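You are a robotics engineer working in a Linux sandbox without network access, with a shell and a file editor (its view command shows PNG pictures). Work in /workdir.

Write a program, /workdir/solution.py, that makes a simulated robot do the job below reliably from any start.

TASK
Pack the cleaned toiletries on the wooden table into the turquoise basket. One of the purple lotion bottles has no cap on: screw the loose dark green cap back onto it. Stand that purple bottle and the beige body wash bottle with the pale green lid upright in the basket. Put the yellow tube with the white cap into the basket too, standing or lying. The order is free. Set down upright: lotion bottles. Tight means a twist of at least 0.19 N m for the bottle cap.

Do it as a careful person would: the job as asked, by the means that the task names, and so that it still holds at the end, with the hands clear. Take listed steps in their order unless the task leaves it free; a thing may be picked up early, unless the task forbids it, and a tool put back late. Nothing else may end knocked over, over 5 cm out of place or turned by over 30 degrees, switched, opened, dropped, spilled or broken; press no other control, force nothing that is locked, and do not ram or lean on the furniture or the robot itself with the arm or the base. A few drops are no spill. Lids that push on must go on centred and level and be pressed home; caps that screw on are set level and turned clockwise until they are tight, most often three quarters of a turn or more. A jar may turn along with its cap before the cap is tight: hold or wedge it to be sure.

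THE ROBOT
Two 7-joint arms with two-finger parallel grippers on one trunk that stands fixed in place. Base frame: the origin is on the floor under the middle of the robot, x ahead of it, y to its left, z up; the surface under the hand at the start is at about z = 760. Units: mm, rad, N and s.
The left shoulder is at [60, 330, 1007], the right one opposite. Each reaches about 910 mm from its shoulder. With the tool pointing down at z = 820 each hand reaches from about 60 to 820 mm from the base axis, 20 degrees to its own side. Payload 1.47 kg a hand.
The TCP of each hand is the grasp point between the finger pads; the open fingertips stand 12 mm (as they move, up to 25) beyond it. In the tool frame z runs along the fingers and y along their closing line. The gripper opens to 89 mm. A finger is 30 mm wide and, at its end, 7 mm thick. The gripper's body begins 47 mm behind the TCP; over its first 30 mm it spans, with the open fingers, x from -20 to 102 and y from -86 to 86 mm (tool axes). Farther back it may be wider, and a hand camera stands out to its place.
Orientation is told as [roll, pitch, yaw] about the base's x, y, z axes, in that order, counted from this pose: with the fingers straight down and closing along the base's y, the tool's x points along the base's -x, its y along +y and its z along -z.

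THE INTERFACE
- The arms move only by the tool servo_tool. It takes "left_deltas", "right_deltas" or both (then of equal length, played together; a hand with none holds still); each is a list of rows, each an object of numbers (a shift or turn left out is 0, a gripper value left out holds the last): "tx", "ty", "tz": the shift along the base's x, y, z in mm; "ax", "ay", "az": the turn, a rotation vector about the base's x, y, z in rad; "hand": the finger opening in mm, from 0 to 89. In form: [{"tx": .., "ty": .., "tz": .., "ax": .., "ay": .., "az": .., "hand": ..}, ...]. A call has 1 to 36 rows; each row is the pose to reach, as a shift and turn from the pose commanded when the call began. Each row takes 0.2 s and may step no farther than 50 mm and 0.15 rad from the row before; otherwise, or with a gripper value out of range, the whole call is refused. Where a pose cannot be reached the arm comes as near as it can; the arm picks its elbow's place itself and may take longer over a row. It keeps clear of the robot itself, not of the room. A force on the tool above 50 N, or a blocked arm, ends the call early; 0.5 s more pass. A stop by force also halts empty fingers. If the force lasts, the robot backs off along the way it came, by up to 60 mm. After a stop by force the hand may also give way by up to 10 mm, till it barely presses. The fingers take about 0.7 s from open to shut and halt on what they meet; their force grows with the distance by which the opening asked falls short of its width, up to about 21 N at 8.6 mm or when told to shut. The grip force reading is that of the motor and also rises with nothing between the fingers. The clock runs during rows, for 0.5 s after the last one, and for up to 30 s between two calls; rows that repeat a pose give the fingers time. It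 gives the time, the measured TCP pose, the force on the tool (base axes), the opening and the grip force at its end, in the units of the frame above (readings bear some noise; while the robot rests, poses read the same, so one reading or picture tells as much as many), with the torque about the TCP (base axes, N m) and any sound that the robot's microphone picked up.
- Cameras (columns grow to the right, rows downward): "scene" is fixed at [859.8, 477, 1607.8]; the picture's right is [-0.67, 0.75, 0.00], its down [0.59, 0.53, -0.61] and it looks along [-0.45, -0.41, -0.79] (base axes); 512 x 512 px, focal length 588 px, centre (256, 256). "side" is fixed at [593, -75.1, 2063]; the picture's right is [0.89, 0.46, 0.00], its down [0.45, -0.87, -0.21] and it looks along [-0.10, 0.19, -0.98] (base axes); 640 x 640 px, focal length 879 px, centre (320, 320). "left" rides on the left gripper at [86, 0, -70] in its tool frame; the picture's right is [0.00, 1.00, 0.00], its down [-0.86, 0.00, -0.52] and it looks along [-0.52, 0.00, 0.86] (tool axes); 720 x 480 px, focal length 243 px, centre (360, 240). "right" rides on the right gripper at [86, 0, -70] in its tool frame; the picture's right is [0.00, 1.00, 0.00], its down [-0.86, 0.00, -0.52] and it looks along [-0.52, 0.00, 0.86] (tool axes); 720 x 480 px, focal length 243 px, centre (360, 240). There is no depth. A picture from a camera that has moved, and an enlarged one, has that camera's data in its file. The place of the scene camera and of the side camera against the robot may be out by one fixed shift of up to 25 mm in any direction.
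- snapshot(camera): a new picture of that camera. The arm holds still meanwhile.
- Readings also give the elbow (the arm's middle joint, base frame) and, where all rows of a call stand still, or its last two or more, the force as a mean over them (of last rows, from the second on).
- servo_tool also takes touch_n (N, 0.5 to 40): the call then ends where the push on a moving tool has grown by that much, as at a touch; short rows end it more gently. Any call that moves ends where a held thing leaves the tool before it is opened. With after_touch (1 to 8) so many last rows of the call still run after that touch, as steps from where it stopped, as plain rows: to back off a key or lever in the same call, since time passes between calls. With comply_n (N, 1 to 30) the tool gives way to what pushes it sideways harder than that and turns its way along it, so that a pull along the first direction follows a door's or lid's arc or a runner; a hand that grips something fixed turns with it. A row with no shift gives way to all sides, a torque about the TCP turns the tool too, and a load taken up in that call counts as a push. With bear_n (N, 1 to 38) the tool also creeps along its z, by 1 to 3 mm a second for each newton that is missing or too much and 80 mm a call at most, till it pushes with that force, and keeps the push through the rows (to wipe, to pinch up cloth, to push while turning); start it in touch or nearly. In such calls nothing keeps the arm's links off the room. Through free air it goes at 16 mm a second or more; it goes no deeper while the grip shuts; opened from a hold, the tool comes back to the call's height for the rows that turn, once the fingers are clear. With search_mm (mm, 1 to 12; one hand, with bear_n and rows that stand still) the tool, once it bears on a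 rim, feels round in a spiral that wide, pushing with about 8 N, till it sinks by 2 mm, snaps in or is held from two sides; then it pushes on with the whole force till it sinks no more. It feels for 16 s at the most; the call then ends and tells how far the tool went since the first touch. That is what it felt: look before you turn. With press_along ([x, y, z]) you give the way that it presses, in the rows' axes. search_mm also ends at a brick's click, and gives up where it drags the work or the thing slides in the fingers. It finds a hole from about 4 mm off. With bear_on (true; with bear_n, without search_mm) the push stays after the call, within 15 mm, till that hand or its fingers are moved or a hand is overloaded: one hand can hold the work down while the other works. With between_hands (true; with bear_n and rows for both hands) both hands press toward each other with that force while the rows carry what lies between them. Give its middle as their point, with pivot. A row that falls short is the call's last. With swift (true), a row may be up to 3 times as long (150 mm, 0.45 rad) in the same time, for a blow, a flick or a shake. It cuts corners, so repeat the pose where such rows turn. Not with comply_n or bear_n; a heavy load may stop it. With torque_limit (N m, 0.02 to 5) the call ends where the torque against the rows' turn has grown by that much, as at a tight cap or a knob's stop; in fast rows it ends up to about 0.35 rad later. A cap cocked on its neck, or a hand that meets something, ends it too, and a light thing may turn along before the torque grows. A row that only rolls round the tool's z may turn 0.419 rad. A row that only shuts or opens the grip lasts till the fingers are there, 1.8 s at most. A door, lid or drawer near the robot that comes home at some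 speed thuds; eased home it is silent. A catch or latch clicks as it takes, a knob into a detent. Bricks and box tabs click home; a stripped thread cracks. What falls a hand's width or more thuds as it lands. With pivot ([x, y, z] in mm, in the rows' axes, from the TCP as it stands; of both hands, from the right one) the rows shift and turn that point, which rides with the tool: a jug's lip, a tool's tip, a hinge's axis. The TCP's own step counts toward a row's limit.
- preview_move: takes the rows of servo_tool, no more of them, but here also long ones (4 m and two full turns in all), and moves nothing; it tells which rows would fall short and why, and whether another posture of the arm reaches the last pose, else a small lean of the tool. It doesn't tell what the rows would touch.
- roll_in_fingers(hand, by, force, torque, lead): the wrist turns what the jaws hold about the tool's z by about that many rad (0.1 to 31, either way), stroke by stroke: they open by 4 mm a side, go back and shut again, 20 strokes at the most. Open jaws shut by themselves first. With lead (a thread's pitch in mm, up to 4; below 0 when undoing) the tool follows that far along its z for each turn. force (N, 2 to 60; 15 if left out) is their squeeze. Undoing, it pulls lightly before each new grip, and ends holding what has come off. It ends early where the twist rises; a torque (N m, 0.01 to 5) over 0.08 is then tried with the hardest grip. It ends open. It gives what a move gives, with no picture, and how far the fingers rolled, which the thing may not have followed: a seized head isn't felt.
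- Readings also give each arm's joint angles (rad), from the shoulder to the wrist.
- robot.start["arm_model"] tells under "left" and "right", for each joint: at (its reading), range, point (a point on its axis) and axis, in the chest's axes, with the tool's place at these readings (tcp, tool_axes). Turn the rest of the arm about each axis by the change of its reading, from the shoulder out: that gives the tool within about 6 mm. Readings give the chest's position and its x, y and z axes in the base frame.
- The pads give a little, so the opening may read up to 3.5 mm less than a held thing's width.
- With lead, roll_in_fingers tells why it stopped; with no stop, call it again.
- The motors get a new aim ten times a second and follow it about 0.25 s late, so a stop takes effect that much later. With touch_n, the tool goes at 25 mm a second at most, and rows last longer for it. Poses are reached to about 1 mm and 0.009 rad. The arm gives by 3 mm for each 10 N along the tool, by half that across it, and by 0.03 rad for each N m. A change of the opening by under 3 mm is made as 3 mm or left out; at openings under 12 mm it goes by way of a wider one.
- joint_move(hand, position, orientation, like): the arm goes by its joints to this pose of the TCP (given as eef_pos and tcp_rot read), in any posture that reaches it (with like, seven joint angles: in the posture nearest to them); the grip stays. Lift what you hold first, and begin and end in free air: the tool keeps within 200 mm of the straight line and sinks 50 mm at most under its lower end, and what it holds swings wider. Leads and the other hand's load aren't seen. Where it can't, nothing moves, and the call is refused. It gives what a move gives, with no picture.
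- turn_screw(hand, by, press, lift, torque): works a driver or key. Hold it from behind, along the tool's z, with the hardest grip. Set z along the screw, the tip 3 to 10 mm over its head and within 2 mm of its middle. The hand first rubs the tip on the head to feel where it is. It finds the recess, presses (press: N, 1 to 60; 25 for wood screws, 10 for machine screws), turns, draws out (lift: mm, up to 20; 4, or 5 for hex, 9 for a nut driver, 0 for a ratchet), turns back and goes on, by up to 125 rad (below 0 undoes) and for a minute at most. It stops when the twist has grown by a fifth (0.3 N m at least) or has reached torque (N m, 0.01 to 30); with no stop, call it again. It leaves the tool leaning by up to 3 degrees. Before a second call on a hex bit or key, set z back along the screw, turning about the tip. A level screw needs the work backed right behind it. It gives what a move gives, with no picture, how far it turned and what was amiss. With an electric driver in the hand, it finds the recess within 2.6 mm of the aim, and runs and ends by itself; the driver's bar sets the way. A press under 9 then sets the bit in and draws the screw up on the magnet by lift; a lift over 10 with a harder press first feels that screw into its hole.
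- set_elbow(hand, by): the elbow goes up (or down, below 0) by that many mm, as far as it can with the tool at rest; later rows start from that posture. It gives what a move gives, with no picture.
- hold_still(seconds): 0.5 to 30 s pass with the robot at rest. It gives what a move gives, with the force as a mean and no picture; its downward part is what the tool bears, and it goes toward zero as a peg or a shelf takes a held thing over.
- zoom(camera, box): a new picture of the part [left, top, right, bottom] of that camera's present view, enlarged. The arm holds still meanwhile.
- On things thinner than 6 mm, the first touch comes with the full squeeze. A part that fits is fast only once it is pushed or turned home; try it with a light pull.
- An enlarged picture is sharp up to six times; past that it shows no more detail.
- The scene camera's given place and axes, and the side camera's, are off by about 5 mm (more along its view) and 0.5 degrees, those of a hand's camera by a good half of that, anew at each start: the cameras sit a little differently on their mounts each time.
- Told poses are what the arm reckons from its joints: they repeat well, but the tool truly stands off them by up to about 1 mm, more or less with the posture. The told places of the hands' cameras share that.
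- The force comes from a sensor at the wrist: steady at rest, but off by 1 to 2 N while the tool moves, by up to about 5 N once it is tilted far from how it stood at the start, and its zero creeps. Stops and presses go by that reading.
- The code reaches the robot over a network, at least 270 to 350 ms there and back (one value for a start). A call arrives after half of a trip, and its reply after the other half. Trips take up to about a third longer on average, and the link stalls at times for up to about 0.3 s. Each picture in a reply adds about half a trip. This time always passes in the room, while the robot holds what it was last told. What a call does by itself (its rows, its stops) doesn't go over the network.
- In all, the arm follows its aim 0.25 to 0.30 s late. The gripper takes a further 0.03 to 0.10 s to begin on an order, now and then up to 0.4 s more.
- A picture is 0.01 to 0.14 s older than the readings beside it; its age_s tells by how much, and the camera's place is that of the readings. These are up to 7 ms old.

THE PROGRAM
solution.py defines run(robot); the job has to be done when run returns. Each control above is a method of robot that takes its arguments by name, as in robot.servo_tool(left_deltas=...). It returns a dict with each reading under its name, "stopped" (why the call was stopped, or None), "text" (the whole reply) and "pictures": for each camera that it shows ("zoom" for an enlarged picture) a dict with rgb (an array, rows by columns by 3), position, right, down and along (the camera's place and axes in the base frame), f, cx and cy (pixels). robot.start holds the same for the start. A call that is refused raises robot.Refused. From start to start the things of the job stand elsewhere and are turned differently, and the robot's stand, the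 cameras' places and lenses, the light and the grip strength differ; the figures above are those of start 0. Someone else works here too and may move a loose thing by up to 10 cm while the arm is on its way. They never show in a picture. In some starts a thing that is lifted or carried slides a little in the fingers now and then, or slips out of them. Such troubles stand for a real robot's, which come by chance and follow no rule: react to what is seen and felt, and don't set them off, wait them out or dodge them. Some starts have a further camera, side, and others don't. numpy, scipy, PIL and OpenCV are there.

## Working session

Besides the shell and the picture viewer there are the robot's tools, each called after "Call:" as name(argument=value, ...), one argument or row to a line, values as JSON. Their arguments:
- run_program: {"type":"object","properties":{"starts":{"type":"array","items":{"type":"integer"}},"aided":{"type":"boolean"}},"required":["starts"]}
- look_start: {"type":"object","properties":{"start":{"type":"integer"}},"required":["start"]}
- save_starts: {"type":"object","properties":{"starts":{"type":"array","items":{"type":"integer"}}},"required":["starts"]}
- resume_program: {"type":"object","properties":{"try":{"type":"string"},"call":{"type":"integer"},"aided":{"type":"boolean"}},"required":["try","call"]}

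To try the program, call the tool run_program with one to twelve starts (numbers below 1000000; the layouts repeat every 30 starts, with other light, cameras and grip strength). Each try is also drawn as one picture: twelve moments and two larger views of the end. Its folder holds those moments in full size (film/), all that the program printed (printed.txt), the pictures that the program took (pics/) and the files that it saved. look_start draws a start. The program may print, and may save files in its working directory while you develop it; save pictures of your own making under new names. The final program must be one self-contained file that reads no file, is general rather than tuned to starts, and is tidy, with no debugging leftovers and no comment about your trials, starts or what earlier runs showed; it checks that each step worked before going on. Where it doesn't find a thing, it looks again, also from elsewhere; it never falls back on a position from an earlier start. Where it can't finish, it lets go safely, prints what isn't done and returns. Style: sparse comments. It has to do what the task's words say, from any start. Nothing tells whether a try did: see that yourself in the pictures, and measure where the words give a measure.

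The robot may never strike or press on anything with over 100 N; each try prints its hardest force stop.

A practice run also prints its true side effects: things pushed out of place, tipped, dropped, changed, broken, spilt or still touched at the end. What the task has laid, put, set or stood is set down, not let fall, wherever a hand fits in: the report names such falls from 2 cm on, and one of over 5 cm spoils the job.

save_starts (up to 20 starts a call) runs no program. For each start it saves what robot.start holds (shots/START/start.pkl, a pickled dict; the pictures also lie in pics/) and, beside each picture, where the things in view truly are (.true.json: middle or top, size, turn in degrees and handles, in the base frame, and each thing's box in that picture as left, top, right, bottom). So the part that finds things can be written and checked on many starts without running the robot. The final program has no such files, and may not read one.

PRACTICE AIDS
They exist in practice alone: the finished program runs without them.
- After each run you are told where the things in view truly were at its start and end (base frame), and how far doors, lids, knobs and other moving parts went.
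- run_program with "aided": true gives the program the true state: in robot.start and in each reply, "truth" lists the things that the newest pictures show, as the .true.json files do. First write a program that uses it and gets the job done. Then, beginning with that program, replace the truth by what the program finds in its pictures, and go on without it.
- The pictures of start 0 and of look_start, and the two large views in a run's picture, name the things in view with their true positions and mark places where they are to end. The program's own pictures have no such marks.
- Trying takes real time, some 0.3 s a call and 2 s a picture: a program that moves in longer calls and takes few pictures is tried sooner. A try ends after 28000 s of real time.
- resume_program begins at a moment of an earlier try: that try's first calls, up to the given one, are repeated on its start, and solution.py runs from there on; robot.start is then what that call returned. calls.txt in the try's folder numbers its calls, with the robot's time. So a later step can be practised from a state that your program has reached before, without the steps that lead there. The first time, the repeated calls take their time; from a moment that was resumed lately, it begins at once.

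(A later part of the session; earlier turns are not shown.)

```bash
cd /workdir && cat src/p3_plan.py
```

```text
# ---------------------------------------------------------------- planning

Thing = namedtuple('Thing', 'kind place')
# take, hold: the tool pose in the frame of the thing as it is found and as it is put down; firm: fit for lifting
Grasp = namedtuple('Grasp', 'take hold width opening firm cost')
Pick = namedtuple('Pick', 'hand grasp pose column cost')
Plan = namedtuple('Plan', 'pick place path retreat cost')
RELEASE = 11.0
# by how much a thing may slide down in the fingers without the opening telling
SAG = {'open': 40.0, 'capped': 40.0, 'wash': 40.0, 'tube': 20.0, 'cap': 16.0}
HOLDER, CAPPER = HANDS
HOLD_HEIGHT, HOLD_OPENING = 102.0, 68.0
TOE, GYRATION = 7.0, 45.0


def points_of(kind):
    return np.concatenate([points for _, points in SHAPES[kind].parts])


def hull_of(kind):
    return points_of(kind)[::2]


def combined(a, b):
    return np.hypot(np.maximum(a, 0), np.maximum(b, 0)) + np.minimum(np.maximum(a, b), 0)


def box_gap(x, y, a, b, corner):
    return combined(abs(x) - a + corner, abs(y) - b + corner) - corner


def thing_gap(kind, place, points):
    """The points' distance from a thing, taken as solid down to the table."""
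    x, y, z = np.moveaxis(((points - place[..., None, :3]) @ rot_z(place[..., 3])).astype(np.float32), -1, 0)
    if kind == 'basket':
        outside = box_gap(x, y, 131, 92, 28)
        wall = 12 + 0.2 * np.clip(RIM - z, 0, RIM)
        return combined(np.maximum(outside, -wall - outside), z - RIM)
    return np.min([combined(box_gap(x - at, y, a, b, corner), z - top)
                   for at, a, b, corner, top in SHAPES[kind].posts], 0)


def pose_at(place, local):
    shift = (rot_z(place[..., 3]) @ local[..., :3, None])[..., 0]
    heading = place[..., 3:] + local[..., 3:4]
    return np.concatenate([place[..., :3] + shift, heading, local[..., 4:] + 0 * heading], -1)


def place_under(pose, local):
    yaw = pose[3] - local[3]
    return np.r_[pose[:3] - rot_z(yaw) @ local[:3], yaw]


def local_pose(place, pose):
    return np.r_[(pose[:3] - place[:3]) @ rot_z(place[3]), pose[3] - place[3], pose[4]]


def load_points(kind, grasp):
    return (hull_of(kind) - grasp.hold[:3]) @ tool_axes(grasp.hold)


def penalty(value, least, plenty):
    return np.where(value < least, np.inf, 8 * (np.maximum(plenty - value, 0) / (plenty - least)) ** 2)


def seated(kind, along, heading, tilt, opening, lowest=0.0):
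    """The lowest pose at which the open hand sits over this part of a thing without touching it."""
    back = 8 * np.sin(tilt)
    pose = np.array([along - back * np.cos(heading), -back * np.sin(heading), 0, heading, tilt])
    centres, radii = hand_at(pose, 40)
    pose[2] = max(lowest, (np.where(radii < 8, 3.5, 12) + radii - centres[:, 2]).max())
    centres, radii = hand_at(raised(pose, np.arange(0, 80.0)), opening)
    palm = hand_balls(opening)[:, 2] < -40
    clear = (thing_gap(kind, np.zeros(4), centres) - radii)[:, palm].min(1) > 9
    return raised(pose, np.append(clear, True).argmax())


def grasps_of(kind):
    found = []
    if kind == 'cap':
        for heading, opening in product(rad(np.arange(0, 360, 30)), (58, 46)):
            pose = np.array([0, 0, 32, heading, 0])
            found.append(Grasp(pose, pose, 32, opening, True, 2 * (opening < 50)))
    elif kind != upright(kind):
        _, middle, half = SHAPES[kind].posts[0][:3]
        for (heading, sense), tilt, along in product(((0, 1), (np.pi, -1)), rad([-15, 0, 15, 30, 45, 60]), (0, 20, 40)):
            take = seated(kind, along, heading, -sense * tilt, 89)
            hold = np.array([AXIS_LYING - take[2], 0, middle + take[0], heading, sense * (np.pi / 2 - tilt)])
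            cost = 6 * (tilt - 0.7) ** 2 + abs(along - 20) / 20
            found.append(Grasp(take, hold, 2 * half - 2, min(2 * half + 20, 89), True, cost))
    elif kind == 'tube':
        for heading, tilt in product((0, np.pi), rad(np.arange(-60, 61, 12))):
            for (along, cost), opening in product(((14, 0), (-2, 1), (30, 2), (-16, 3)), (66, 54)):
                pose = seated(kind, along, heading, tilt, opening)
                found.append(Grasp(pose, pose, 42, opening, True, cost + 2 * (opening < 60) + 2 * tilt ** 2))
        for (along, width), heading, tilt, skew in product(((-22, 41), (45, 36)), (0, np.pi), range(-60, 61, 12), (0, -0.17, 0.17)):
            pose = seated(kind, along, heading + skew, rad(tilt), 70)
            found.append(Grasp(pose, pose, width, 58 + 45 * abs(skew), False, 10 + 12 * abs(skew)))
        for tail, tilt in product((-18, -22, -26, -29, -32), (48, 56, 63)):
            pose = seated(kind, tail - tilt / 5.3, 0, rad(tilt), 58)
            found.append(Grasp(pose, pose, 40, 58, False, 10 + (tail + 18) ** 2 / 15))
    else:
        sides = [(0, 39, 0), (np.pi, 39, 0)] + [(turn, 61, 4) for turn in rad([90, 270]) if kind != 'wash']
        for (heading, width, cost), tilt, spare in product(sides, rad(np.arange(-45, 46, 15)), (26, 14)):
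            pose = seated(kind, 0, heading, tilt, width + spare, 100)
            cost += 2 * (spare < 20) + 2 * tilt ** 2 + max(pose[2] - 110, 0) / 6
            found.append(Grasp(pose, pose, width, width + spare, True, cost))
    highest = max(points_of(kind)[:, 2].max() - 45, 6 if kind == 'tube' else 10)
    return [grasp for grasp in found if grasp.take[2] - tip_depth(grasp.take[4]) <= highest]


def tip_depth(tilt):
    """How far the lowest corner of the shut fingers lies under the TCP."""
    return 24.5 * np.cos(tilt) + 15 * abs(np.sin(tilt))


def pushed(kind, place, foot, ways):
    """The places that a lying thing passes as the fingertips, a row of discs, go along each way."""
    places, passed = np.tile(place, (len(ways), 1)), []
    for share in np.linspace(0, 1, 31)[1:]:
        at = foot[thing_gap(kind, places, foot + share * ways[:, None]).argmin(1)] + share * ways
        gap, along_x, along_y = thing_gap(kind, places, at[:, None] + [[0, 0, 0], [1, 0, 0], [0, 1, 0]]).T
        normal = np.arctan2(gap - along_y, gap - along_x)
        force = normal + np.clip(wrap(np.arctan2(ways[:, 1], ways[:, 0]) - normal), -0.45, 0.45)
        x, y, _ = (at - places[:, :3]).T / GYRATION
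        lever = x * np.sin(force) - y * np.cos(force)
        give = np.maximum(TOE - gap, 0) / (1 + lever ** 2)
        places = places + (give * [np.cos(force), np.sin(force), 0 * give, lever / GYRATION]).T
        passed.append(places)
    return np.stack(passed[9::10], 1)


def height_needed(pose, opening):
    centres, radii = hand_at(pose, opening)
    return TABLE + TALLEST + 70 - (centres[:, 2] - radii).min()


def way_up(hand, pose, opening):
    """Poses from this one up to free air, drawn in where the arm is too short to go straight up."""
    height = max(height_needed(pose, opening), 20)
    inward = -np.r_[np.cos(azimuth(hand, pose)), np.sin(azimuth(hand, pose)), 0, 0, 0]
    options = raised(pose, np.linspace(0, height, int(height / 12) + 2))[:, None] + np.arange(0, 240, 3)[:, None] * inward
    fits = reach_left(hand, options) >= min(reach_left(hand, pose), 18) - 0.01
    return options[np.arange(len(options)), fits.argmax(1)]


def swept(plan, kind):
    """Balls that cover what the arm and its load pass through in a plan."""
    hand, grasp, pose = plan.pick[:3]
    balls = [arm_balls(hand, easy_posture(hand, pose))]
    for at in (pose, *plan.path[::4], plan.path[-1]):
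        load = from_tool(at, load_points(kind, grasp)[::5])
        balls += [np.column_stack(hand_at(at, grasp.opening))[::2], np.c_[load, np.full(len(load), 6)]]
    balls = np.concatenate(balls)
    balls = balls[balls[:, 2] - balls[:, 3] < TABLE + TALLEST]
    return balls[:, :3], balls[:, 3]


def shift_between(old, new):
    """How far a thing has moved, with its turn counted at about half its length."""
    shape = SHAPES[old.kind]
    turn = wrap(new.place[3] - old.place[3], shape.period) if shape.period else 0
    return np.hypot(*(new.place - old.place)[:2]) + abs(turn) * shape.parts[0][1][:, 0].max() / 2


def spread(xs, ys, yaws, z):
    return np.stack(np.meshgrid(xs, ys, z, yaws, indexing='ij'), -1).reshape(-1, 4).astype(float)


class Scene:
    """Where everything is, and the motions that keep clear of it."""

    def __init__(self):
        self.things = {}
        self.table = self.edge = self.clutter = self.heights = None
        self.least = 6.0
        self.busy_arm = ()
        self.grasps = {}

    def set_room(self, table, heights):
        self.table, self.heights = table, heights
        self.edge = ndimage.distance_transform_edt(table) * CELL
        layers = [(top, CELL * np.where(heights < top, ndimage.distance_transform_edt(heights < top) - 1,
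                                        -ndimage.distance_transform_edt(heights >= top)))
                  for top in np.unique(heights[heights > 0])]
        self.clutter = np.array([np.min([np.full(table.shape, 300)] + [combined(flat, z - top) for top, flat in layers], 0)
                                 for z in range(0, 300, 6)], np.float32)

    @staticmethod
    def cells(points):
        index = np.rint((points[..., :2] - GRID[0, 0, :2]) / CELL).astype(int)
        return np.clip(index[..., 0], 0, GRID.shape[0] - 1), np.clip(index[..., 1], 0, GRID.shape[1] - 1)

    def gap(self, points, radii=0.0, without=()):
        """The least distance of each set of balls from everything on the table."""
        level = np.clip((points[..., 2] - TABLE) // 6, 0, len(self.clutter) - 1).astype(int)
        gaps = self.clutter[(level, *self.cells(points))]
        for name, thing in self.things.items():
            if name not in without:
                gaps = np.minimum(gaps, thing_gap(thing.kind, thing.place, points))
        for ball in self.busy_arm:
            gaps = np.minimum(gaps, np.linalg.norm(points - ball[:3], axis=-1) - ball[3])
        return (gaps - radii).min(-1)

    def arm_gap(self, hand, pose, without):
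        joints = easy_posture(hand, pose)
        if joints is None:
            return -np.inf
        balls = arm_balls(hand, joints)[3:]
        return min(self.gap(balls[:, :3], balls[:, 3], without), (balls[:, 2] - balls[:, 3]).min() - TABLE)

    def grasps_of(self, kind):
        if kind not in self.grasps:
            self.grasps[kind] = grasps_of(kind)
        return self.grasps[kind]

    def over_basket(self, places):
        if 'basket' not in self.things:
            return False
        basket = self.things['basket'].place
        x, y, _ = ((places[..., :3] - basket[:3]) @ rot_z(basket[3])).T
        return box_gap(x, y, 112, 73, 10) < 0

    def standing(self, name, place):
        return np.r_[place[:2], TABLE + BASKET_FLOOR * (name != 'basket' and self.over_basket(place)), place[3]]

    def is_free(self, name, place):
        outline = from_place(place, hull_of(upright(self.things[name].kind)))
        return self.gap(outline, 0, (name,)) > 2 and self.edge[self.cells(outline)].min() > 10

    def hand_cost(self, hand, poses, openings, without, most_twist=2.6):
        """How awkward or tight these poses are; infinite where the hand cannot be."""
        turned = abs(twist(hand, poses))
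        cost = penalty(reach_left(hand, poses), self.least / 2 - 0.5, 45) + np.where(turned > most_twist, np.inf, 0.35 * turned ** 2)
        some = np.isfinite(cost)
        if some.any():
            gaps = np.min([self.gap(*hand_at(poses[some], opening), without) for opening in openings], 0)
            cost[some] += penalty(gaps, self.least, self.least + 12)
        return cost

    def column(self, hand, pose, opening, without):
        """The way from a pose up to free air, or None if it is not clear."""
        way = way_up(hand, pose, opening)
        if reach_left(hand, way).min() < 0 or self.gap(*hand_at(way, opening), without).min() < min(self.least, 3):
            return None
        return way if min(self.arm_gap(hand, way[k], without) for k in (0, len(way) // 2, -1)) > self.least else None

    def carry(self, hand, start, end, kind, grasp, without):
        """The lowest way that takes a held thing from start to end, or None."""
        load = load_points(kind, grasp)
        turn = twist(hand, end) - twist(hand, start)
        length = np.hypot(*(end - start)[:2]) + 100 * abs(turn) + 150 * abs(end[4] - start[4])
        t = np.linspace(0, 1, int(length / 12) + 2)
        way = start + t[:, None] * (end - start)
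        way[:, 3] = azimuth(hand, way) + twist(hand, start) + t * turn
        way[:, 3] += start[3] - way[0, 3]

        def room(poses):
            held = from_tool(poses, load)
            gaps = np.minimum(self.gap(held, 0, without), self.gap(*hand_at(poses, grasp.width), without))
            return gaps, held[..., 2].min(-1) - TABLE

        ends = room(way[[0, -1]])[0] - 1
        needed = np.minimum(np.minimum(ends[0] + 0.1 * t * length, ends[1] + 0.1 * (1 - t) * length), self.least + 12)
        lifts = np.arange(20.0, 250, 14)
        gaps, above = room(raised(way[:, None], lifts))
        clear = (gaps >= needed[:, None]) & (above >= 11)
        if not clear.any(1).all():
            return None
        lift = ndimage.maximum_filter1d(lifts[clear.argmax(1)], 5, mode='nearest')
        lift = np.minimum(np.maximum.accumulate(lift), np.maximum.accumulate(lift[::-1])[::-1])
        for share in (1, 0.5) if self.least > 5 else (1, 0.5, 0):
            path = raised(way, lift + share * SAG[kind] * np.where(lift > lifts[0], 1, 0.3))
            if reach_left(hand, path).min() >= 3:
                return path if min(self.arm_gap(hand, pose, without) for pose in path[::4]) >= self.least else None
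        return None

    def picks(self, name, without=(), hands=HANDS, firm=True, most=14):
        """The best ways for either hand to take a thing."""
        thing, found = self.things[name], []
        for hand in hands:
            options = []
            for grasp in [grasp for grasp in self.grasps_of(thing.kind) if grasp.firm == firm]:
                pose = pose_at(thing.place, grasp.take)
                cost = self.hand_cost(hand, pose[None], (grasp.opening, grasp.width), (name, *without))[0]
                if np.isfinite(cost):
                    options.append(Pick(hand, grasp, pose, None, cost + grasp.cost))
            kept, count = set(), 0
            for pick in sorted(options, key=lambda pick: pick.cost):
                key = tuple(pick.grasp.take.round(1))
                column = None if key in kept else self.column(hand, pick.pose, pick.grasp.opening, (name, *without))
                if column is not None:
                    found.append(pick._replace(column=column))
                    kept.add(key)
                    count += 1
                    if count == most:
                        break
        return found

    def put_cost(self, name, hand, grasp, places, without=()):
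        return self.hand_cost(hand, pose_at(places, grasp.hold), (grasp.width + RELEASE,), (name, *without))

    def transfer(self, name, picks, places, costs, without=(), tries=60):
        """The best pick and place, with the way between them, or None."""
        if not len(picks) or not len(places):
            return None
        kind, without = upright(self.things[name].kind), (name, *without)
        total = np.array([pick.cost + costs + self.put_cost(name, pick.hand, pick.grasp, places, without)
                          + 0.4 * abs(twist(pick.hand, pose_at(places, pick.grasp.hold)) - twist(pick.hand, pick.pose))
                          for pick in picks])
        for _ in range(tries):
            i, j = np.unravel_index(total.argmin(), total.shape)
            if not np.isfinite(total[i, j]):
                break
            pick, end = picks[i], pose_at(places[j], picks[i].grasp.hold)
            path = self.carry(pick.hand, pick.pose, end, kind, pick.grasp, without)
            retreat = None if path is None else self.column(pick.hand, end, pick.grasp.width + RELEASE, without)
            if retreat is not None:
                return Plan(pick, places[j], path, retreat, total[i, j])
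            near = np.hypot(*(places - places[j])[:, :2].T) < 25
            total[i, near & (abs(wrap(places[:, 3] - places[j, 3])) < 0.6)] = np.inf
            total[i] += 0.4
        return None

    def pulls(self, name, without):
        """Ways to draw a lying thing along by one end: pick, shift of the hand, places passed."""
        place = self.things[name].place
        for pick in self.picks(name, without, firm=False, most=6):
            for turn, length in product(rad([-30, 0, 30]), (40, 80, 130)):
                way = rot_z(place[3] + turn)[:, 0] * length * np.sign(pick.grasp.take[0])
                yield pick, way, place + np.outer([1 / 3, 2 / 3, 1], np.r_[way, 0])

    def pushes(self, name, without):
        """Ways to push a lying thing with the shut fingertips: pick, shift of the hand, places passed."""
        kind, place = self.things[name]
        toes = from_place(place, spread(np.arange(-110, 111, 5), np.arange(-60, 61, 5), 0, 8)[:, :3])
        toes = toes[abs(thing_gap(kind, place, toes) - TOE - 8) < 2.5]
        headings, tilts = np.array(list(product(rad(np.arange(0, 360, 15)), rad([0, 25, 40, 50, 60])))).T
        ahead = np.interp(tilts, rad([25, 60]), [7, 12])
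        turned = np.c_[-ahead * np.cos(headings), -ahead * np.sin(headings), tip_depth(tilts) - 4.5, headings, tilts]
        ways = np.array([rot_z(turn)[:, 0] * length for turn in rad(np.arange(0, 360, 22.5)) for length in (32, 46, 65, 90)])
        for hand, toe in product(HANDS, toes):
            poses = turned + np.r_[toe, 0, 0]
            centres, radii = hand_at(poses, 0)
            costs = self.hand_cost(hand, poses, (0,), (name, *without), 1.7) / 2
            costs[(thing_gap(kind, place, centres) - radii).min(1) < 4] = np.inf
            if np.isfinite(costs.min()):
                pose = poses[costs.argmin()]
                pick = Pick(hand, Grasp(*[local_pose(place, pose)] * 2, 0, 0, False, 0), pose, None, 12 + costs.min())
                foot = toe - np.outer(np.arange(0, 21, 4), rot_z(pose[3])[:, 0])
                outward = np.r_[(toe - SHOULDER[hand])[:2], 0]
                safe = ways[(ways @ outward < 0) | (np.linalg.norm(outward) < 760)]
                for way, passed in zip(safe, pushed(kind, place, foot, safe)):
                    if shift_between(Thing(kind, place), Thing(kind, passed[-1])) > 0.45 * np.linalg.norm(way):
                        yield pick, way, passed

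    def slide(self, name, without=()):
        """The best way to pull or push a lying thing to where it is easier to take, or None."""
        kind, place = self.things[name]
        options = [*self.pulls(name, without), *self.pushes(name, without)] if points_of(kind)[:, 2].max() < 50 else []
        if not options:
            return None
        without, (picks, ways, passed) = (name, *without), zip(*options)
        paths = np.array([pick.pose + np.outer([1 / 3, 2 / 3, 1], np.r_[way, 0, 0]) for pick, way in zip(picks, ways)])
        passed, hull = np.array(passed), hull_of(kind)[::2]
        ends, gaps = passed[:, -1], self.gap(from_place(passed, hull), 0, without)
        span = np.min([np.hypot(*(ends[:, :3] - SHOULDER[hand])[:, :2].T) for hand in HANDS], 0)
        costs = np.array([pick.cost / 4 for pick in picks]) + abs(span - 620) / 25 - np.minimum(gaps[:, -1], 40) / 6
        costs[gaps.min(1) < min(self.gap(from_place(place, hull), 0, without) + 2 * self.least - 15, 4)] = np.inf
        costs[(self.edge[self.cells(ends)] < 70) & ~self.over_basket(place)] = np.inf
        clear = []
        for k in np.argsort(costs)[:np.isfinite(costs).sum()]:
            if len(clear) < 120 and np.isfinite(self.hand_cost(picks[k].hand, paths[k], (picks[k].grasp.opening,), without)).all():
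                clear.append(k)
        ease = np.min([grasp.cost + self.hand_cost(hand, pose_at(ends[clear], grasp.take), (grasp.opening,), without)
                       for hand in HANDS for grasp in self.grasps_of(kind)], 0)
        for cost, k in sorted(zip(costs[clear] + ease, clear))[:np.isfinite(ease).sum()]:
            plan = self.slide_plan(picks[k], paths[k], ends[k], cost, without)
            if plan:
                return plan
        return None

    def slide_plan(self, pick, path, place, cost, without):
        hand, grasp, pose = pick[:3]
        column = self.column(hand, pose, grasp.opening, without if grasp.width else without[1:])
        retreat = self.column(hand, path[-1], grasp.opening, without)
        return None if column is None or retreat is None else Plan(pick._replace(column=column), place, path, retreat, cost)

    def basket_shifts(self, name):
        """Plans to draw the basket a little away from a thing, with the shut fingers on its inner wall."""
        basket, hull = self.things['basket'].place, hull_of('basket')
        spots = from_place(basket, np.array([(90 * x, 52 * y, 52.0) for x, y in product((-1, 0, 1), repeat=2) if x or y]))
        headings, tilts = np.array(list(product(rad(np.arange(0, 360, 30)), rad([0, 20])))).T
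        for spot in sorted(spots, key=lambda spot: -np.linalg.norm(spot - self.things[name].place[:3]))[:5]:
            way = np.r_[(spot - basket[:3])[:2], 0, 0] / np.hypot(*(spot - basket[:3])[:2])
            poses = np.c_[np.tile(spot + [0, 0, 24], (len(tilts), 1)), headings, tilts]
            costs = [self.hand_cost(hand, poses, (0,), ()) for hand in HANDS]
            side, k = np.unravel_index(np.argmin(costs), np.shape(costs))
            if np.isfinite(costs[side][k]) and self.gap(from_place(basket + 45 * way, hull), 0, ('basket', *self.contents())) > 5:
                pick = Pick(HANDS[side], Grasp(*[local_pose(basket, poses[k])] * 2, 0, 0, False, 0), poses[k], None, 0.0)
                plan = self.slide_plan(pick, poses[k] + np.outer([24, 48], np.r_[way, 0]), basket + 34 * way, 0.0, ('basket',))
                if plan:
                    yield plan

    def changed(self, name, place):
        """A copy of the scene with this thing at another place."""
        scene = copy(self)
        scene.things = dict(self.things)
        scene.update(name, self.things[name]._replace(place=place))
        return scene

    def update(self, name, new):
        """Notes a thing's new place; what is in the basket goes along with it."""
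        if name == 'basket' and name in self.things:
            old = self.things[name].place
            turn = wrap(new.place[3] - old[3], np.pi)
            for inner, (kind, place) in self.contents().items():
                self.things[inner] = Thing(kind, np.r_[new.place[:3] + rot_z(turn) @ (place - old)[:3], place[3] + turn])
        self.things[name] = new

    def contents(self):
        return {name: thing for name, thing in self.things.items() if name != 'basket' and self.over_basket(thing.place)}

    def floor_places(self, kind, step, turn, without):
        """Places on the basket's floor, and how clear each is of the walls and of what is packed."""
        basket = self.things['basket'].place
        local = spread(np.arange(-84, 85, step), np.arange(-48, 49, step),
                       np.arange(0, SHAPES[kind].period - 0.01, rad(turn)), BASKET_FLOOR)
        places = np.c_[from_place(basket, local[:, :3]), local[:, 3] + basket[3]]
        gaps = self.gap(from_place(places, hull_of(kind)), 0, without)
        return places[gaps >= self.least - 1], gaps[gaps >= self.least - 1]

    def basket_places(self, name, later):
        """Places in the basket that leave room for so many more bottles, and their costs."""
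        kind = upright(self.things[name].kind)
        places, gaps = self.floor_places(kind, 6, 15, (name,))
        costs = penalty(gaps, self.least - 1, 18)
        if later and len(places):
            slots, slot_gaps = self.floor_places('wash', 12, 30, (name,))
            reachable = np.max([reach_left(hand, raised(pose_at(slots, grasp.hold), 100))
                                for hand in HANDS for grasp in self.grasps_of('wash')[::2] if abs(grasp.hold[4]) < 0.6], 0)
            slots, slot_gaps = slots[reachable > 10], slot_gaps[reachable > 10]
            outlines = from_place(slots, hull_of('wash')[24:36]).reshape(-1, 3) * [1, 1, 0] + [0, 0, TABLE]
            beside, apart = (thing_gap(k, at, outlines).reshape(len(at), len(slots), -1).min(-1)
                             for k, at in ((kind, places), ('wash', slots)))
            room = np.zeros(len(places))
            for margin in range(2, 21, 2):
                free = ((beside >= margin) & (slot_gaps >= margin)).astype(np.float32)
                if later > 1:
                    free = free * (free @ (apart >= margin + 8).astype(np.float32))
                room[free.any(1)] = margin
            costs = costs + 1.5 * penalty(room, self.least - 1, 20)
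        return places[np.isfinite(costs)], costs[np.isfinite(costs)]

    def table_places(self, name, without=()):
        """Open places on the table, and their costs."""
        thing = self.things[name]
        kind = upright(thing.kind)
        places = spread(np.arange(330, 860, 30), np.arange(-330, 331, 30),
                        thing.place[3] + np.arange(0, SHAPES[kind].period - 0.01, rad(22.5)), TABLE)
        outlines = from_place(places, hull_of(kind)[::3])
        costs = (penalty(self.gap(outlines, 0, (name, *without)), 14, 50) / 2 + np.where(self.over_basket(places), np.inf, 0)
                 + penalty(self.edge[self.cells(outlines)].min(1), 30, 70) + 0.012 * np.hypot(*(places - thing.place)[:, :2].T))
        return places[np.isfinite(costs)], costs[np.isfinite(costs)]

    def packing_cost(self, name, places, later, without=()):
        """How hard it is to pack the thing from each of these places."""
        targets, target_costs = self.basket_places(name, later)
        options = [((target_costs + self.put_cost(name, hand, grasp, targets, without)).min(initial=np.inf) + grasp.cost, hand, grasp)
                   for hand in HANDS for grasp in self.grasps_of(upright(self.things[name].kind))
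                   if grasp.firm and grasp.opening > grasp.width + 20]
        best = np.full(len(places), np.inf)
        for cost, hand, grasp in sorted(options, key=lambda option: option[0])[:10]:
            poses = pose_at(places, grasp.take)
            lifted = penalty(reach_left(hand, raised(poses, 60)), 3, 30)
            best = np.minimum(best, cost + lifted + self.hand_cost(hand, poses, (grasp.opening,), (name, *without)))
        return best

    def holding(self, places, without=()):
        """The side grips that steady a bottle and leave the cap free for the other hand: their poses and costs."""
        found, without = [], ('bottle', *without)
        for heading in (0, np.pi):
            poses = pose_at(places, np.array([8 * np.cos(heading), 0, HOLD_HEIGHT, heading, rad(-70)]))
            aside = abs(wrap(twist(HOLDER, poses) - np.pi))
            cost = self.hand_cost(HOLDER, poses, (HOLD_OPENING,), without, np.pi) + np.where(aside > 0.9, np.inf, 2 * aside ** 2)
            axis = poses[:, None, :3] - np.arange(0, 421, 60)[:, None] * tool_axes(poses)[:, None, :, 2] * [1, 1, 0.7]
            cost += penalty(self.gap(axis[:, 3:], 85, without), 0, 25)
            cost += penalty(np.hypot(*(poses[:, :3] - SHOULDER[HOLDER])[:, :2].T), 520, 620)
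            if 'cap' in self.things and 'cap' not in without:
                cost += penalty(np.hypot(*(axis - self.things['cap'].place[:3])[..., :2].T).min(0), 125, 180)
            found.append((poses, cost))
        return found

    def hold(self, place):
        """The best side grip on the bottle at this place, or None."""
        for poses, (cost,) in sorted(self.holding(place[None]), key=lambda option: option[1][0]):
            column = self.column(HOLDER, poses[0], HOLD_OPENING, ('bottle',)) if np.isfinite(cost) else None
            if column is not None:
                local = local_pose(place, poses[0])
                return Pick(HOLDER, Grasp(local, local, 38, HOLD_OPENING, True, 0), poses[0], column, cost)
        return None

    def stations(self, without=()):
        """Places on the table for capping the bottle, and their costs."""
        places, costs = self.table_places('bottle', without)
        costs = costs + 2 * self.capping_cost(places, without)
        best = [k for k in np.argsort(costs)[:40] if np.isfinite(costs[k]) and (without or self.hold(places[k]))]
        return places[best], costs[best]

    def capping_cost(self, places, without=()):
        """How hard it is to hold the bottle at these places and to screw its cap on."""
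        above = pose_at(places, np.array([0, 0, 250, 0, 0]))
        sweep = self.gap(above[:, None, :3], 100, ('bottle', 'cap', *without))
        holding = np.min([cost for _, cost in self.holding(places, without)], 0)
        return holding + penalty(reach_left(CAPPER, above), 12, 70) + penalty(sweep, 0, 20) + penalty(places[:, 1], -230, -100)


def other(hand):
    return HANDS[hand == 'left']


def upright(kind):
    return kind.removesuffix(' lying')
```

```bash
cd /workdir && sed -n 1,330p src/p4_act.py
```

```text
# ---------------------------------------------------------------- moving

class Trouble(Exception):
    """A step did not work out; the job goes on from a fresh look."""


class NoWay(Trouble):
    """No motion was found for a step."""


class Arms:
    """The robot's controls in terms of tool poses."""

    def __init__(self, robot):
        self.robot, self.reading = robot, dict(robot.start)

    def call(self, control, **arguments):
        try:
            reply = getattr(self.robot, control)(**arguments)
        except self.robot.Refused as refusal:
            raise Trouble(f'{control} was refused: {refusal}') from None
        self.reading.update(reply)
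        return reply

    def axes(self, hand):
        return Rotation.from_euler('xyz', self.reading[hand + '_tcp_rot']).as_matrix() * [-1, 1, -1]

    def pose(self, hand):
        _, closing, along = self.axes(hand).T
        heading = np.arctan2(closing[0], -closing[1])
        tilt = np.arctan2(along[0] * np.cos(heading) + along[1] * np.sin(heading), -along[2])
        return np.r_[self.reading[hand + '_eef_pos'], heading, tilt]

    def opening(self, hand):
        return self.reading[hand + '_opening']

    def balls(self, hand):
        return np.r_[arm_balls(hand, self.reading[hand + '_joint angles']),
                     np.column_stack(hand_at(self.pose(hand), self.opening(hand)))]

    def rows(self, hand, way):
        shifts = way[:, :3] - self.reading[hand + '_eef_pos']
        turns = Rotation.from_matrix(tool_axes(way) @ self.axes(hand).T).as_rotvec()
        return {hand + '_deltas': [dict(zip(('tx', 'ty', 'tz', 'ax', 'ay', 'az'), map(float, row)))
                                   for row in np.c_[shifts, turns]]}

    def paced(self, hand, way, stride):
        way = np.vstack([self.pose(hand), way])
        way[:, 3] = np.unwrap(way[:, 3])
        steps = np.diff(way, axis=0)
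        sizes = np.maximum(np.linalg.norm(steps[:, :3], axis=1) / stride, np.hypot(*steps[:, 3:].T) / 0.1)
        marks = np.r_[0, np.cumsum(sizes + 1e-6)]
        times = np.linspace(0, marks[-1], int(marks[-1]) + 2)[1:]
        return np.stack([np.interp(times, marks, column) for column in way.T], -1)

    def follow(self, hand, way, stride=22.0, **options):
        """Moves along these poses; tells why it stopped early, if it did."""
        way = self.paced(hand, way, stride)
        for first in range(0, len(way), 28):
            stopped = self.call('servo_tool', **self.rows(hand, way[first:first + 28]), **options)['stopped']
            if stopped:
                return stopped
        return None

    def go(self, hand, way, stride=22.0, **options):
        stopped = self.follow(hand, way, stride, **options)
        if stopped or np.linalg.norm((self.pose(hand) - np.atleast_2d(way)[-1])[:3]) > 8:
            raise Trouble(f'the {hand} hand did not get there: {stopped or "out of reach"}')

    def grip(self, hand, opening):
        if abs(self.opening(hand) - opening) > 2:
            self.call('servo_tool', **{hand + '_deltas': [{'hand': float(opening)}] * 2})
        return self.opening(hand)

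    def travel(self, hand, pose):
        """Goes from free air to free air by the joints."""
        here = self.pose(hand)
        if np.linalg.norm((here - pose)[:3]) < 40 and abs(wrap(here - pose)[3:]).max() < 0.3:
            return self.go(hand, pose)
        joints = easy_posture(hand, pose)
        orientation = Rotation.from_matrix(tool_axes(pose) * [-1, 1, -1]).as_euler('xyz')
        arguments = dict(hand=hand, position=pose[:3].tolist(), orientation=orientation.tolist(),
                         like=None if joints is None else joints.tolist())
        try:
            self.call('joint_move', **arguments)
        except Trouble:
            if pose is REST[hand]:
                raise
            self.travel(hand, REST[hand])
            self.call('joint_move', **arguments)
        if np.linalg.norm((self.pose(hand) - pose)[:3]) > 8:
            raise Trouble(f'the {hand} hand did not get there')

    def rest(self, hand):
        if np.linalg.norm((self.pose(hand) - REST[hand])[:3]) > 10:
            self.travel(hand, REST[hand])


def mirrored(hand, x, y, z, heading, tilt):
    return np.array([x, y * SIDE[hand], z, rad(heading) * SIDE[hand], rad(tilt)])


REST = {hand: mirrored(hand, 330, 400, 1130, -35, 55) for hand in HANDS}
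LOOKOUTS = [[(720, 170, 1075, -12, 38), (480, 130, 1080, 80, 0)],
            [(640, 380, 1090, -50, 30), (360, 160, 1110, -10, 25)],
            [(660, 20, 1070, 30, 12), (330, 330, 1090, 40, 10)]]


# ---------------------------------------------------------------- the job

SURE = 0.33
TWIST = 0.28
CAP_ABOVE, CAP_SEATED = 172.0, 147.5


class Job:
    def __init__(self, robot):
        self.arms, self.scene = Arms(robot), Scene()
        tables = colour_tables()
        self.eyes = {hand: Eye(tables) for hand in HANDS}
        self.kinds = {'basket': 'basket', 'bottle': 'open', 'wash': 'wash', 'tube': 'tube', 'cap': 'cap'}
        self.strange = None
        self.held, self.sights = {}, {}
        self.tight = self.basket_shifted = False

    # ------------------------------------------------------------ looking

    def look(self, hand):
        arms = self.arms
        view = View(arms.call('snapshot', camera=hand)['pictures'][hand], self.eyes[hand], arms.pose(hand))
        view.hide_fingers(arms.opening(hand))
        for ball in arms.balls(other(hand)):
            view.paint(view.usable, swollen(ball[None, :3], 0.9 * ball[3] + 1), 0)
        for holder, (name, grasp) in self.held.items():
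            load = load_points(self.kinds[name], grasp)
            view.paint(view.usable, from_tool(arms.pose(holder), swollen(load, 4)), 0)
        return view

    def settled(self, name, views, kind, place):
        """The thing at this place, standing on the table or on the basket's floor, fitted to the views."""
        return Thing(kind, refine(views, SHAPES[kind], self.scene.standing(name, place), 4))

    def find(self, name, views, region, rivals=(), sure=SURE):
        """The thing, standing or lying, in this region; neither rivals nor what else stood there at first is taken for it."""
        kind, things = self.kinds[name], [self.scene.things[rival] for rival in rivals if rival != 'basket']
        strange = np.zeros_like(region) if self.strange is None else self.strange

        def possible(stance, place):
            core = from_place(place, hull_of(stance) * [0.7, 0.3, 0.5])
            return (not strange[Scene.cells(place)] and not (stance == 'open' and has_cap(views, place))
                    and all(thing_gap(*thing, core).min() > -4 for thing in things))

        found = [(score, stance, place) for stance in (kind, kind + ' lying') if stance in SHAPES
                 for score, place in search(views, SHAPES[stance], region & ~strange) if score > sure and possible(stance, place)]
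        return self.settled(name, views, *max(found, key=lambda item: item[0])[1:]) if found else None

    def survey(self):
        """Finds every thing afresh, from more places as long as one is missing."""
        scene, views = self.scene, []
        for hand in HANDS:
            self.arms.rest(hand)
            self.arms.grip(hand, 89)
        for lookouts in LOOKOUTS:
            for hand in HANDS:
                for pose in [mirrored(hand, *lookout) for lookout in lookouts] + [REST[hand]]:
                    self.arms.travel(hand, pose)
                    views.append(self.look(hand))
                self.eyes[hand].calibrate([view for view in views if view.eye is self.eyes[hand]], self.arms.opening(hand))
            table, missing, self.sights = table_top(views), [], {}
            for name in self.kinds:
                old = scene.things.get(name)
                new = (old and self.find(name, views, table & around(old.place, 170), self.sights)
                       or self.find(name, views, table, self.sights))
                if new:
                    scene.update(name, new)
                    self.sights[name] = list(views)
                elif name not in scene.contents():
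                    missing.append(name)
            if not missing:
                break
        scene.things = {name: thing for name, thing in scene.things.items() if name not in missing}
        known = [from_place(thing.place, points_of(thing.kind)) for thing in scene.things.values()]
        scene.set_room(table, clutter_heights(views, table, known))
        if self.strange is None and not missing:
            self.strange = ((scene.heights > 0) | ndimage.maximum_filter(scene.heights > 100, 13)
                            | ~ndimage.binary_erosion(table, iterations=3))

    def observe(self, hand, *watched):
        """Takes a picture and brings the things in it up to date; tells whether any has moved."""
        view, scene, moved = self.look(hand), self.scene, False
        for name in [name for name in self.kinds if name in scene.things and name not in dict(self.held.values())]:
            old = scene.things[name]
            shape = SHAPES[old.kind]
            seen, bare = exposure(view, shape, old.place)
            if seen < 0.4 or (name not in watched and bare < 0.25):
                continue
            new = self.settled(name, [view], *old)
            if likeness([view], shape, new.place) < SURE or exposure(view, shape, new.place)[1] > 0.2:
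                if bare < 0.25:
                    continue
                new = self.find(name, [view], scene.table & around(old.place, 170))
                if not new:
                    raise Trouble(f'the {name} is not where it was')
            distance = np.linalg.norm(view.told - old.place[:3])
            tolerance = max(9 if name == 'basket' else 6, distance / 55) * (1 if bare > 0.1 else 2.2)
            if new.kind != old.kind or shift_between(old, new) > tolerance:
                self.sights[name], moved = [view], True
                scene.update(name, new)
            elif name in watched and name in self.sights and distance < 450:
                self.sights[name] = self.sights[name][-10:] + [view]
                scene.update(name, self.settled(name, self.sights[name], *old))
        return moved

    def inspect(self):
        """Looks into the basket from above to see that all stands there as it should."""
        scene, views = self.scene, []
        basket = scene.things['basket'].place
        hand = min(HANDS, key=lambda hand: np.linalg.norm(basket[:3] - SHOULDER[hand]))
        self.arms.rest(other(hand))
        outward = azimuth(hand, basket)
        for aside in (-70, 70):
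            pose = np.r_[basket[:3] + rot_z(outward) @ [-110, aside, 300], outward, rad(25)]
            self.arms.travel(hand, way_up(hand, pose, 89)[-1])
            self.arms.grip(hand, 89)
            views.append(self.look(hand))
        for k, name in enumerate(self.kinds):
            thing = self.find(name, views, around(basket, 120), list(self.kinds)[:k], 0.75 * SURE)
            if not thing:
                del scene.things[name]
                raise Trouble(f'the {name} was not seen where it belongs')
            scene.things[name] = thing
        self.arms.rest(hand)

    # ------------------------------------------------------------ taking and putting

    def rise(self, hand):
        pose, opening = self.arms.pose(hand), self.arms.opening(hand)
        if height_needed(pose, opening) > 20:
            self.arms.follow(hand, way_up(hand, pose, opening))

    def approach(self, name, pick, watcher=None):
        """Brings the open hand round the thing, looking on the way; False if something has moved meanwhile."""
        arms, (hand, grasp, _, column, _) = self.arms, pick
        arms.grip(hand, grasp.opening)
        arms.travel(hand, column[-1])
        if self.observe(watcher or hand, name):
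            return False
        top = points_of(self.scene.things[name].kind)[:, 2].max() + self.scene.things[name].place[2]
        hover = min(np.searchsorted(column[:, 2], top + 50), len(column) - 1)
        for way, options in ((column[hover:], {}), (column[:hover + 1], {'touch_n': 4})):
            target = pose_at(self.scene.things[name].place, grasp.take)
            change = np.r_[(target - pick.pose)[:3], wrap(target[3] - pick.pose[3]), 0]
            stopped = arms.follow(hand, way[::-1] + change, **options)
            if self.observe(watcher or hand, name):
                self.rise(hand)
                return False
            if stopped or np.linalg.norm((arms.pose(hand) - way[0] - change)[:3]) > 7:
                raise Trouble(f'the {hand} hand did not get round the {name}')
        return True

    def shut_on(self, name, hand, grasp):
        aim = 0 if grasp.firm else max(grasp.width - 6, 0)
        width = self.arms.grip(hand, aim)
        if abs(width - grasp.width) > (8 if grasp.firm else 5):
            self.arms.grip(hand, grasp.opening)
            raise Trouble(f'the fingers did not shut on the {name} as they should')
        return grasp._replace(width=width)

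    def take(self, name, planner, plan):
        """Grips the thing; gives the plan that holds by then, or None if none is left."""
        for _ in range(4):
            if not len(self.scene.busy_arm):
                self.arms.rest(other(plan.pick.hand))
            if self.approach(name, plan.pick):
                self.held[plan.pick.hand] = name, self.shut_on(name, *plan.pick[:2])
                return plan
            plan = planner()
            if not plan:
                return None
        raise Trouble(f'the {name} keeps moving')

    def carry(self, hand, way, stride=18.0, **options):
        """Moves with the load; tells whether the move was stopped."""
        stopped = self.arms.follow(hand, way, stride, **options)
        name, grasp = self.held[hand]
        if self.arms.opening(hand) < 12 or 'leave' in (stopped or '') or 'left the' in (stopped or ''):
            del self.held[hand]
            raise Trouble(f'the {name} slipped out of the fingers')
        return stopped

    def carry_along(self, hand, path):
        """Carries the load in short legs, as long as the opening shows that it sits in the fingers as it did."""
        name, grasp = self.held[hand]
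        start = self.arms.pose(hand)
        lift = np.linspace(start, np.r_[start[:2], path[0, 2], start[3:]], 2)[1:]
        for leg, stride in [(lift, 10)] + [(path[first:first + 8], 18) for first in range(1, len(path), 8)]:
            if self.carry(hand, leg, stride):
                raise Trouble(f'the {name} met something on the way')
            if self.arms.opening(hand) < grasp.width - 3:
                self.held[hand] = name, grasp._replace(width=self.arms.opening(hand), hold=raised(grasp.hold, SAG[self.kinds[name]] / 2))
                raise Trouble(f'the {name} slid in the fingers')

    def holding(self, hand):
        return Pick(hand, self.held[hand][1], self.arms.pose(hand), None, 0.0)

    def set_down(self, hand, place):
        """Lowers the load until it stands, and lets go."""
        name, grasp = self.held[hand]
        end, sag = pose_at(place, grasp.hold), SAG[self.kinds[name]]
        if not self.carry(hand, raised(end, min(sag, self.arms.pose(hand)[2] - end[2])), 5, touch_n=4):
            self.carry(hand, raised(end, -sag), 2, touch_n=2.5)
        if self.arms.pose(hand)[2] > end[2] + sag + 8:
            self.carry(hand, raised(self.arms.pose(hand), 25))
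            raise Trouble(f'something is in the way under the {name}')
        self.arms.grip(hand, min(self.arms.opening(hand) + RELEASE + 1, 89))
        del self.held[hand]
        self.sights.pop(name, None)
        self.scene.things[name] = Thing(self.kinds[name], place)

    def deliver(self, name, plan, places):
        hand = plan.pick.hand
        for _ in range(3):
            self.carry_along(hand, plan.path)
            if not self.observe(hand, 'basket'):
                break
            plan = self.scene.transfer(name, [self.holding(hand)], *places())
            if not plan:
                raise Trouble(f'no place is left for the {name}')
        else:
            raise Trouble('things keep moving')
```

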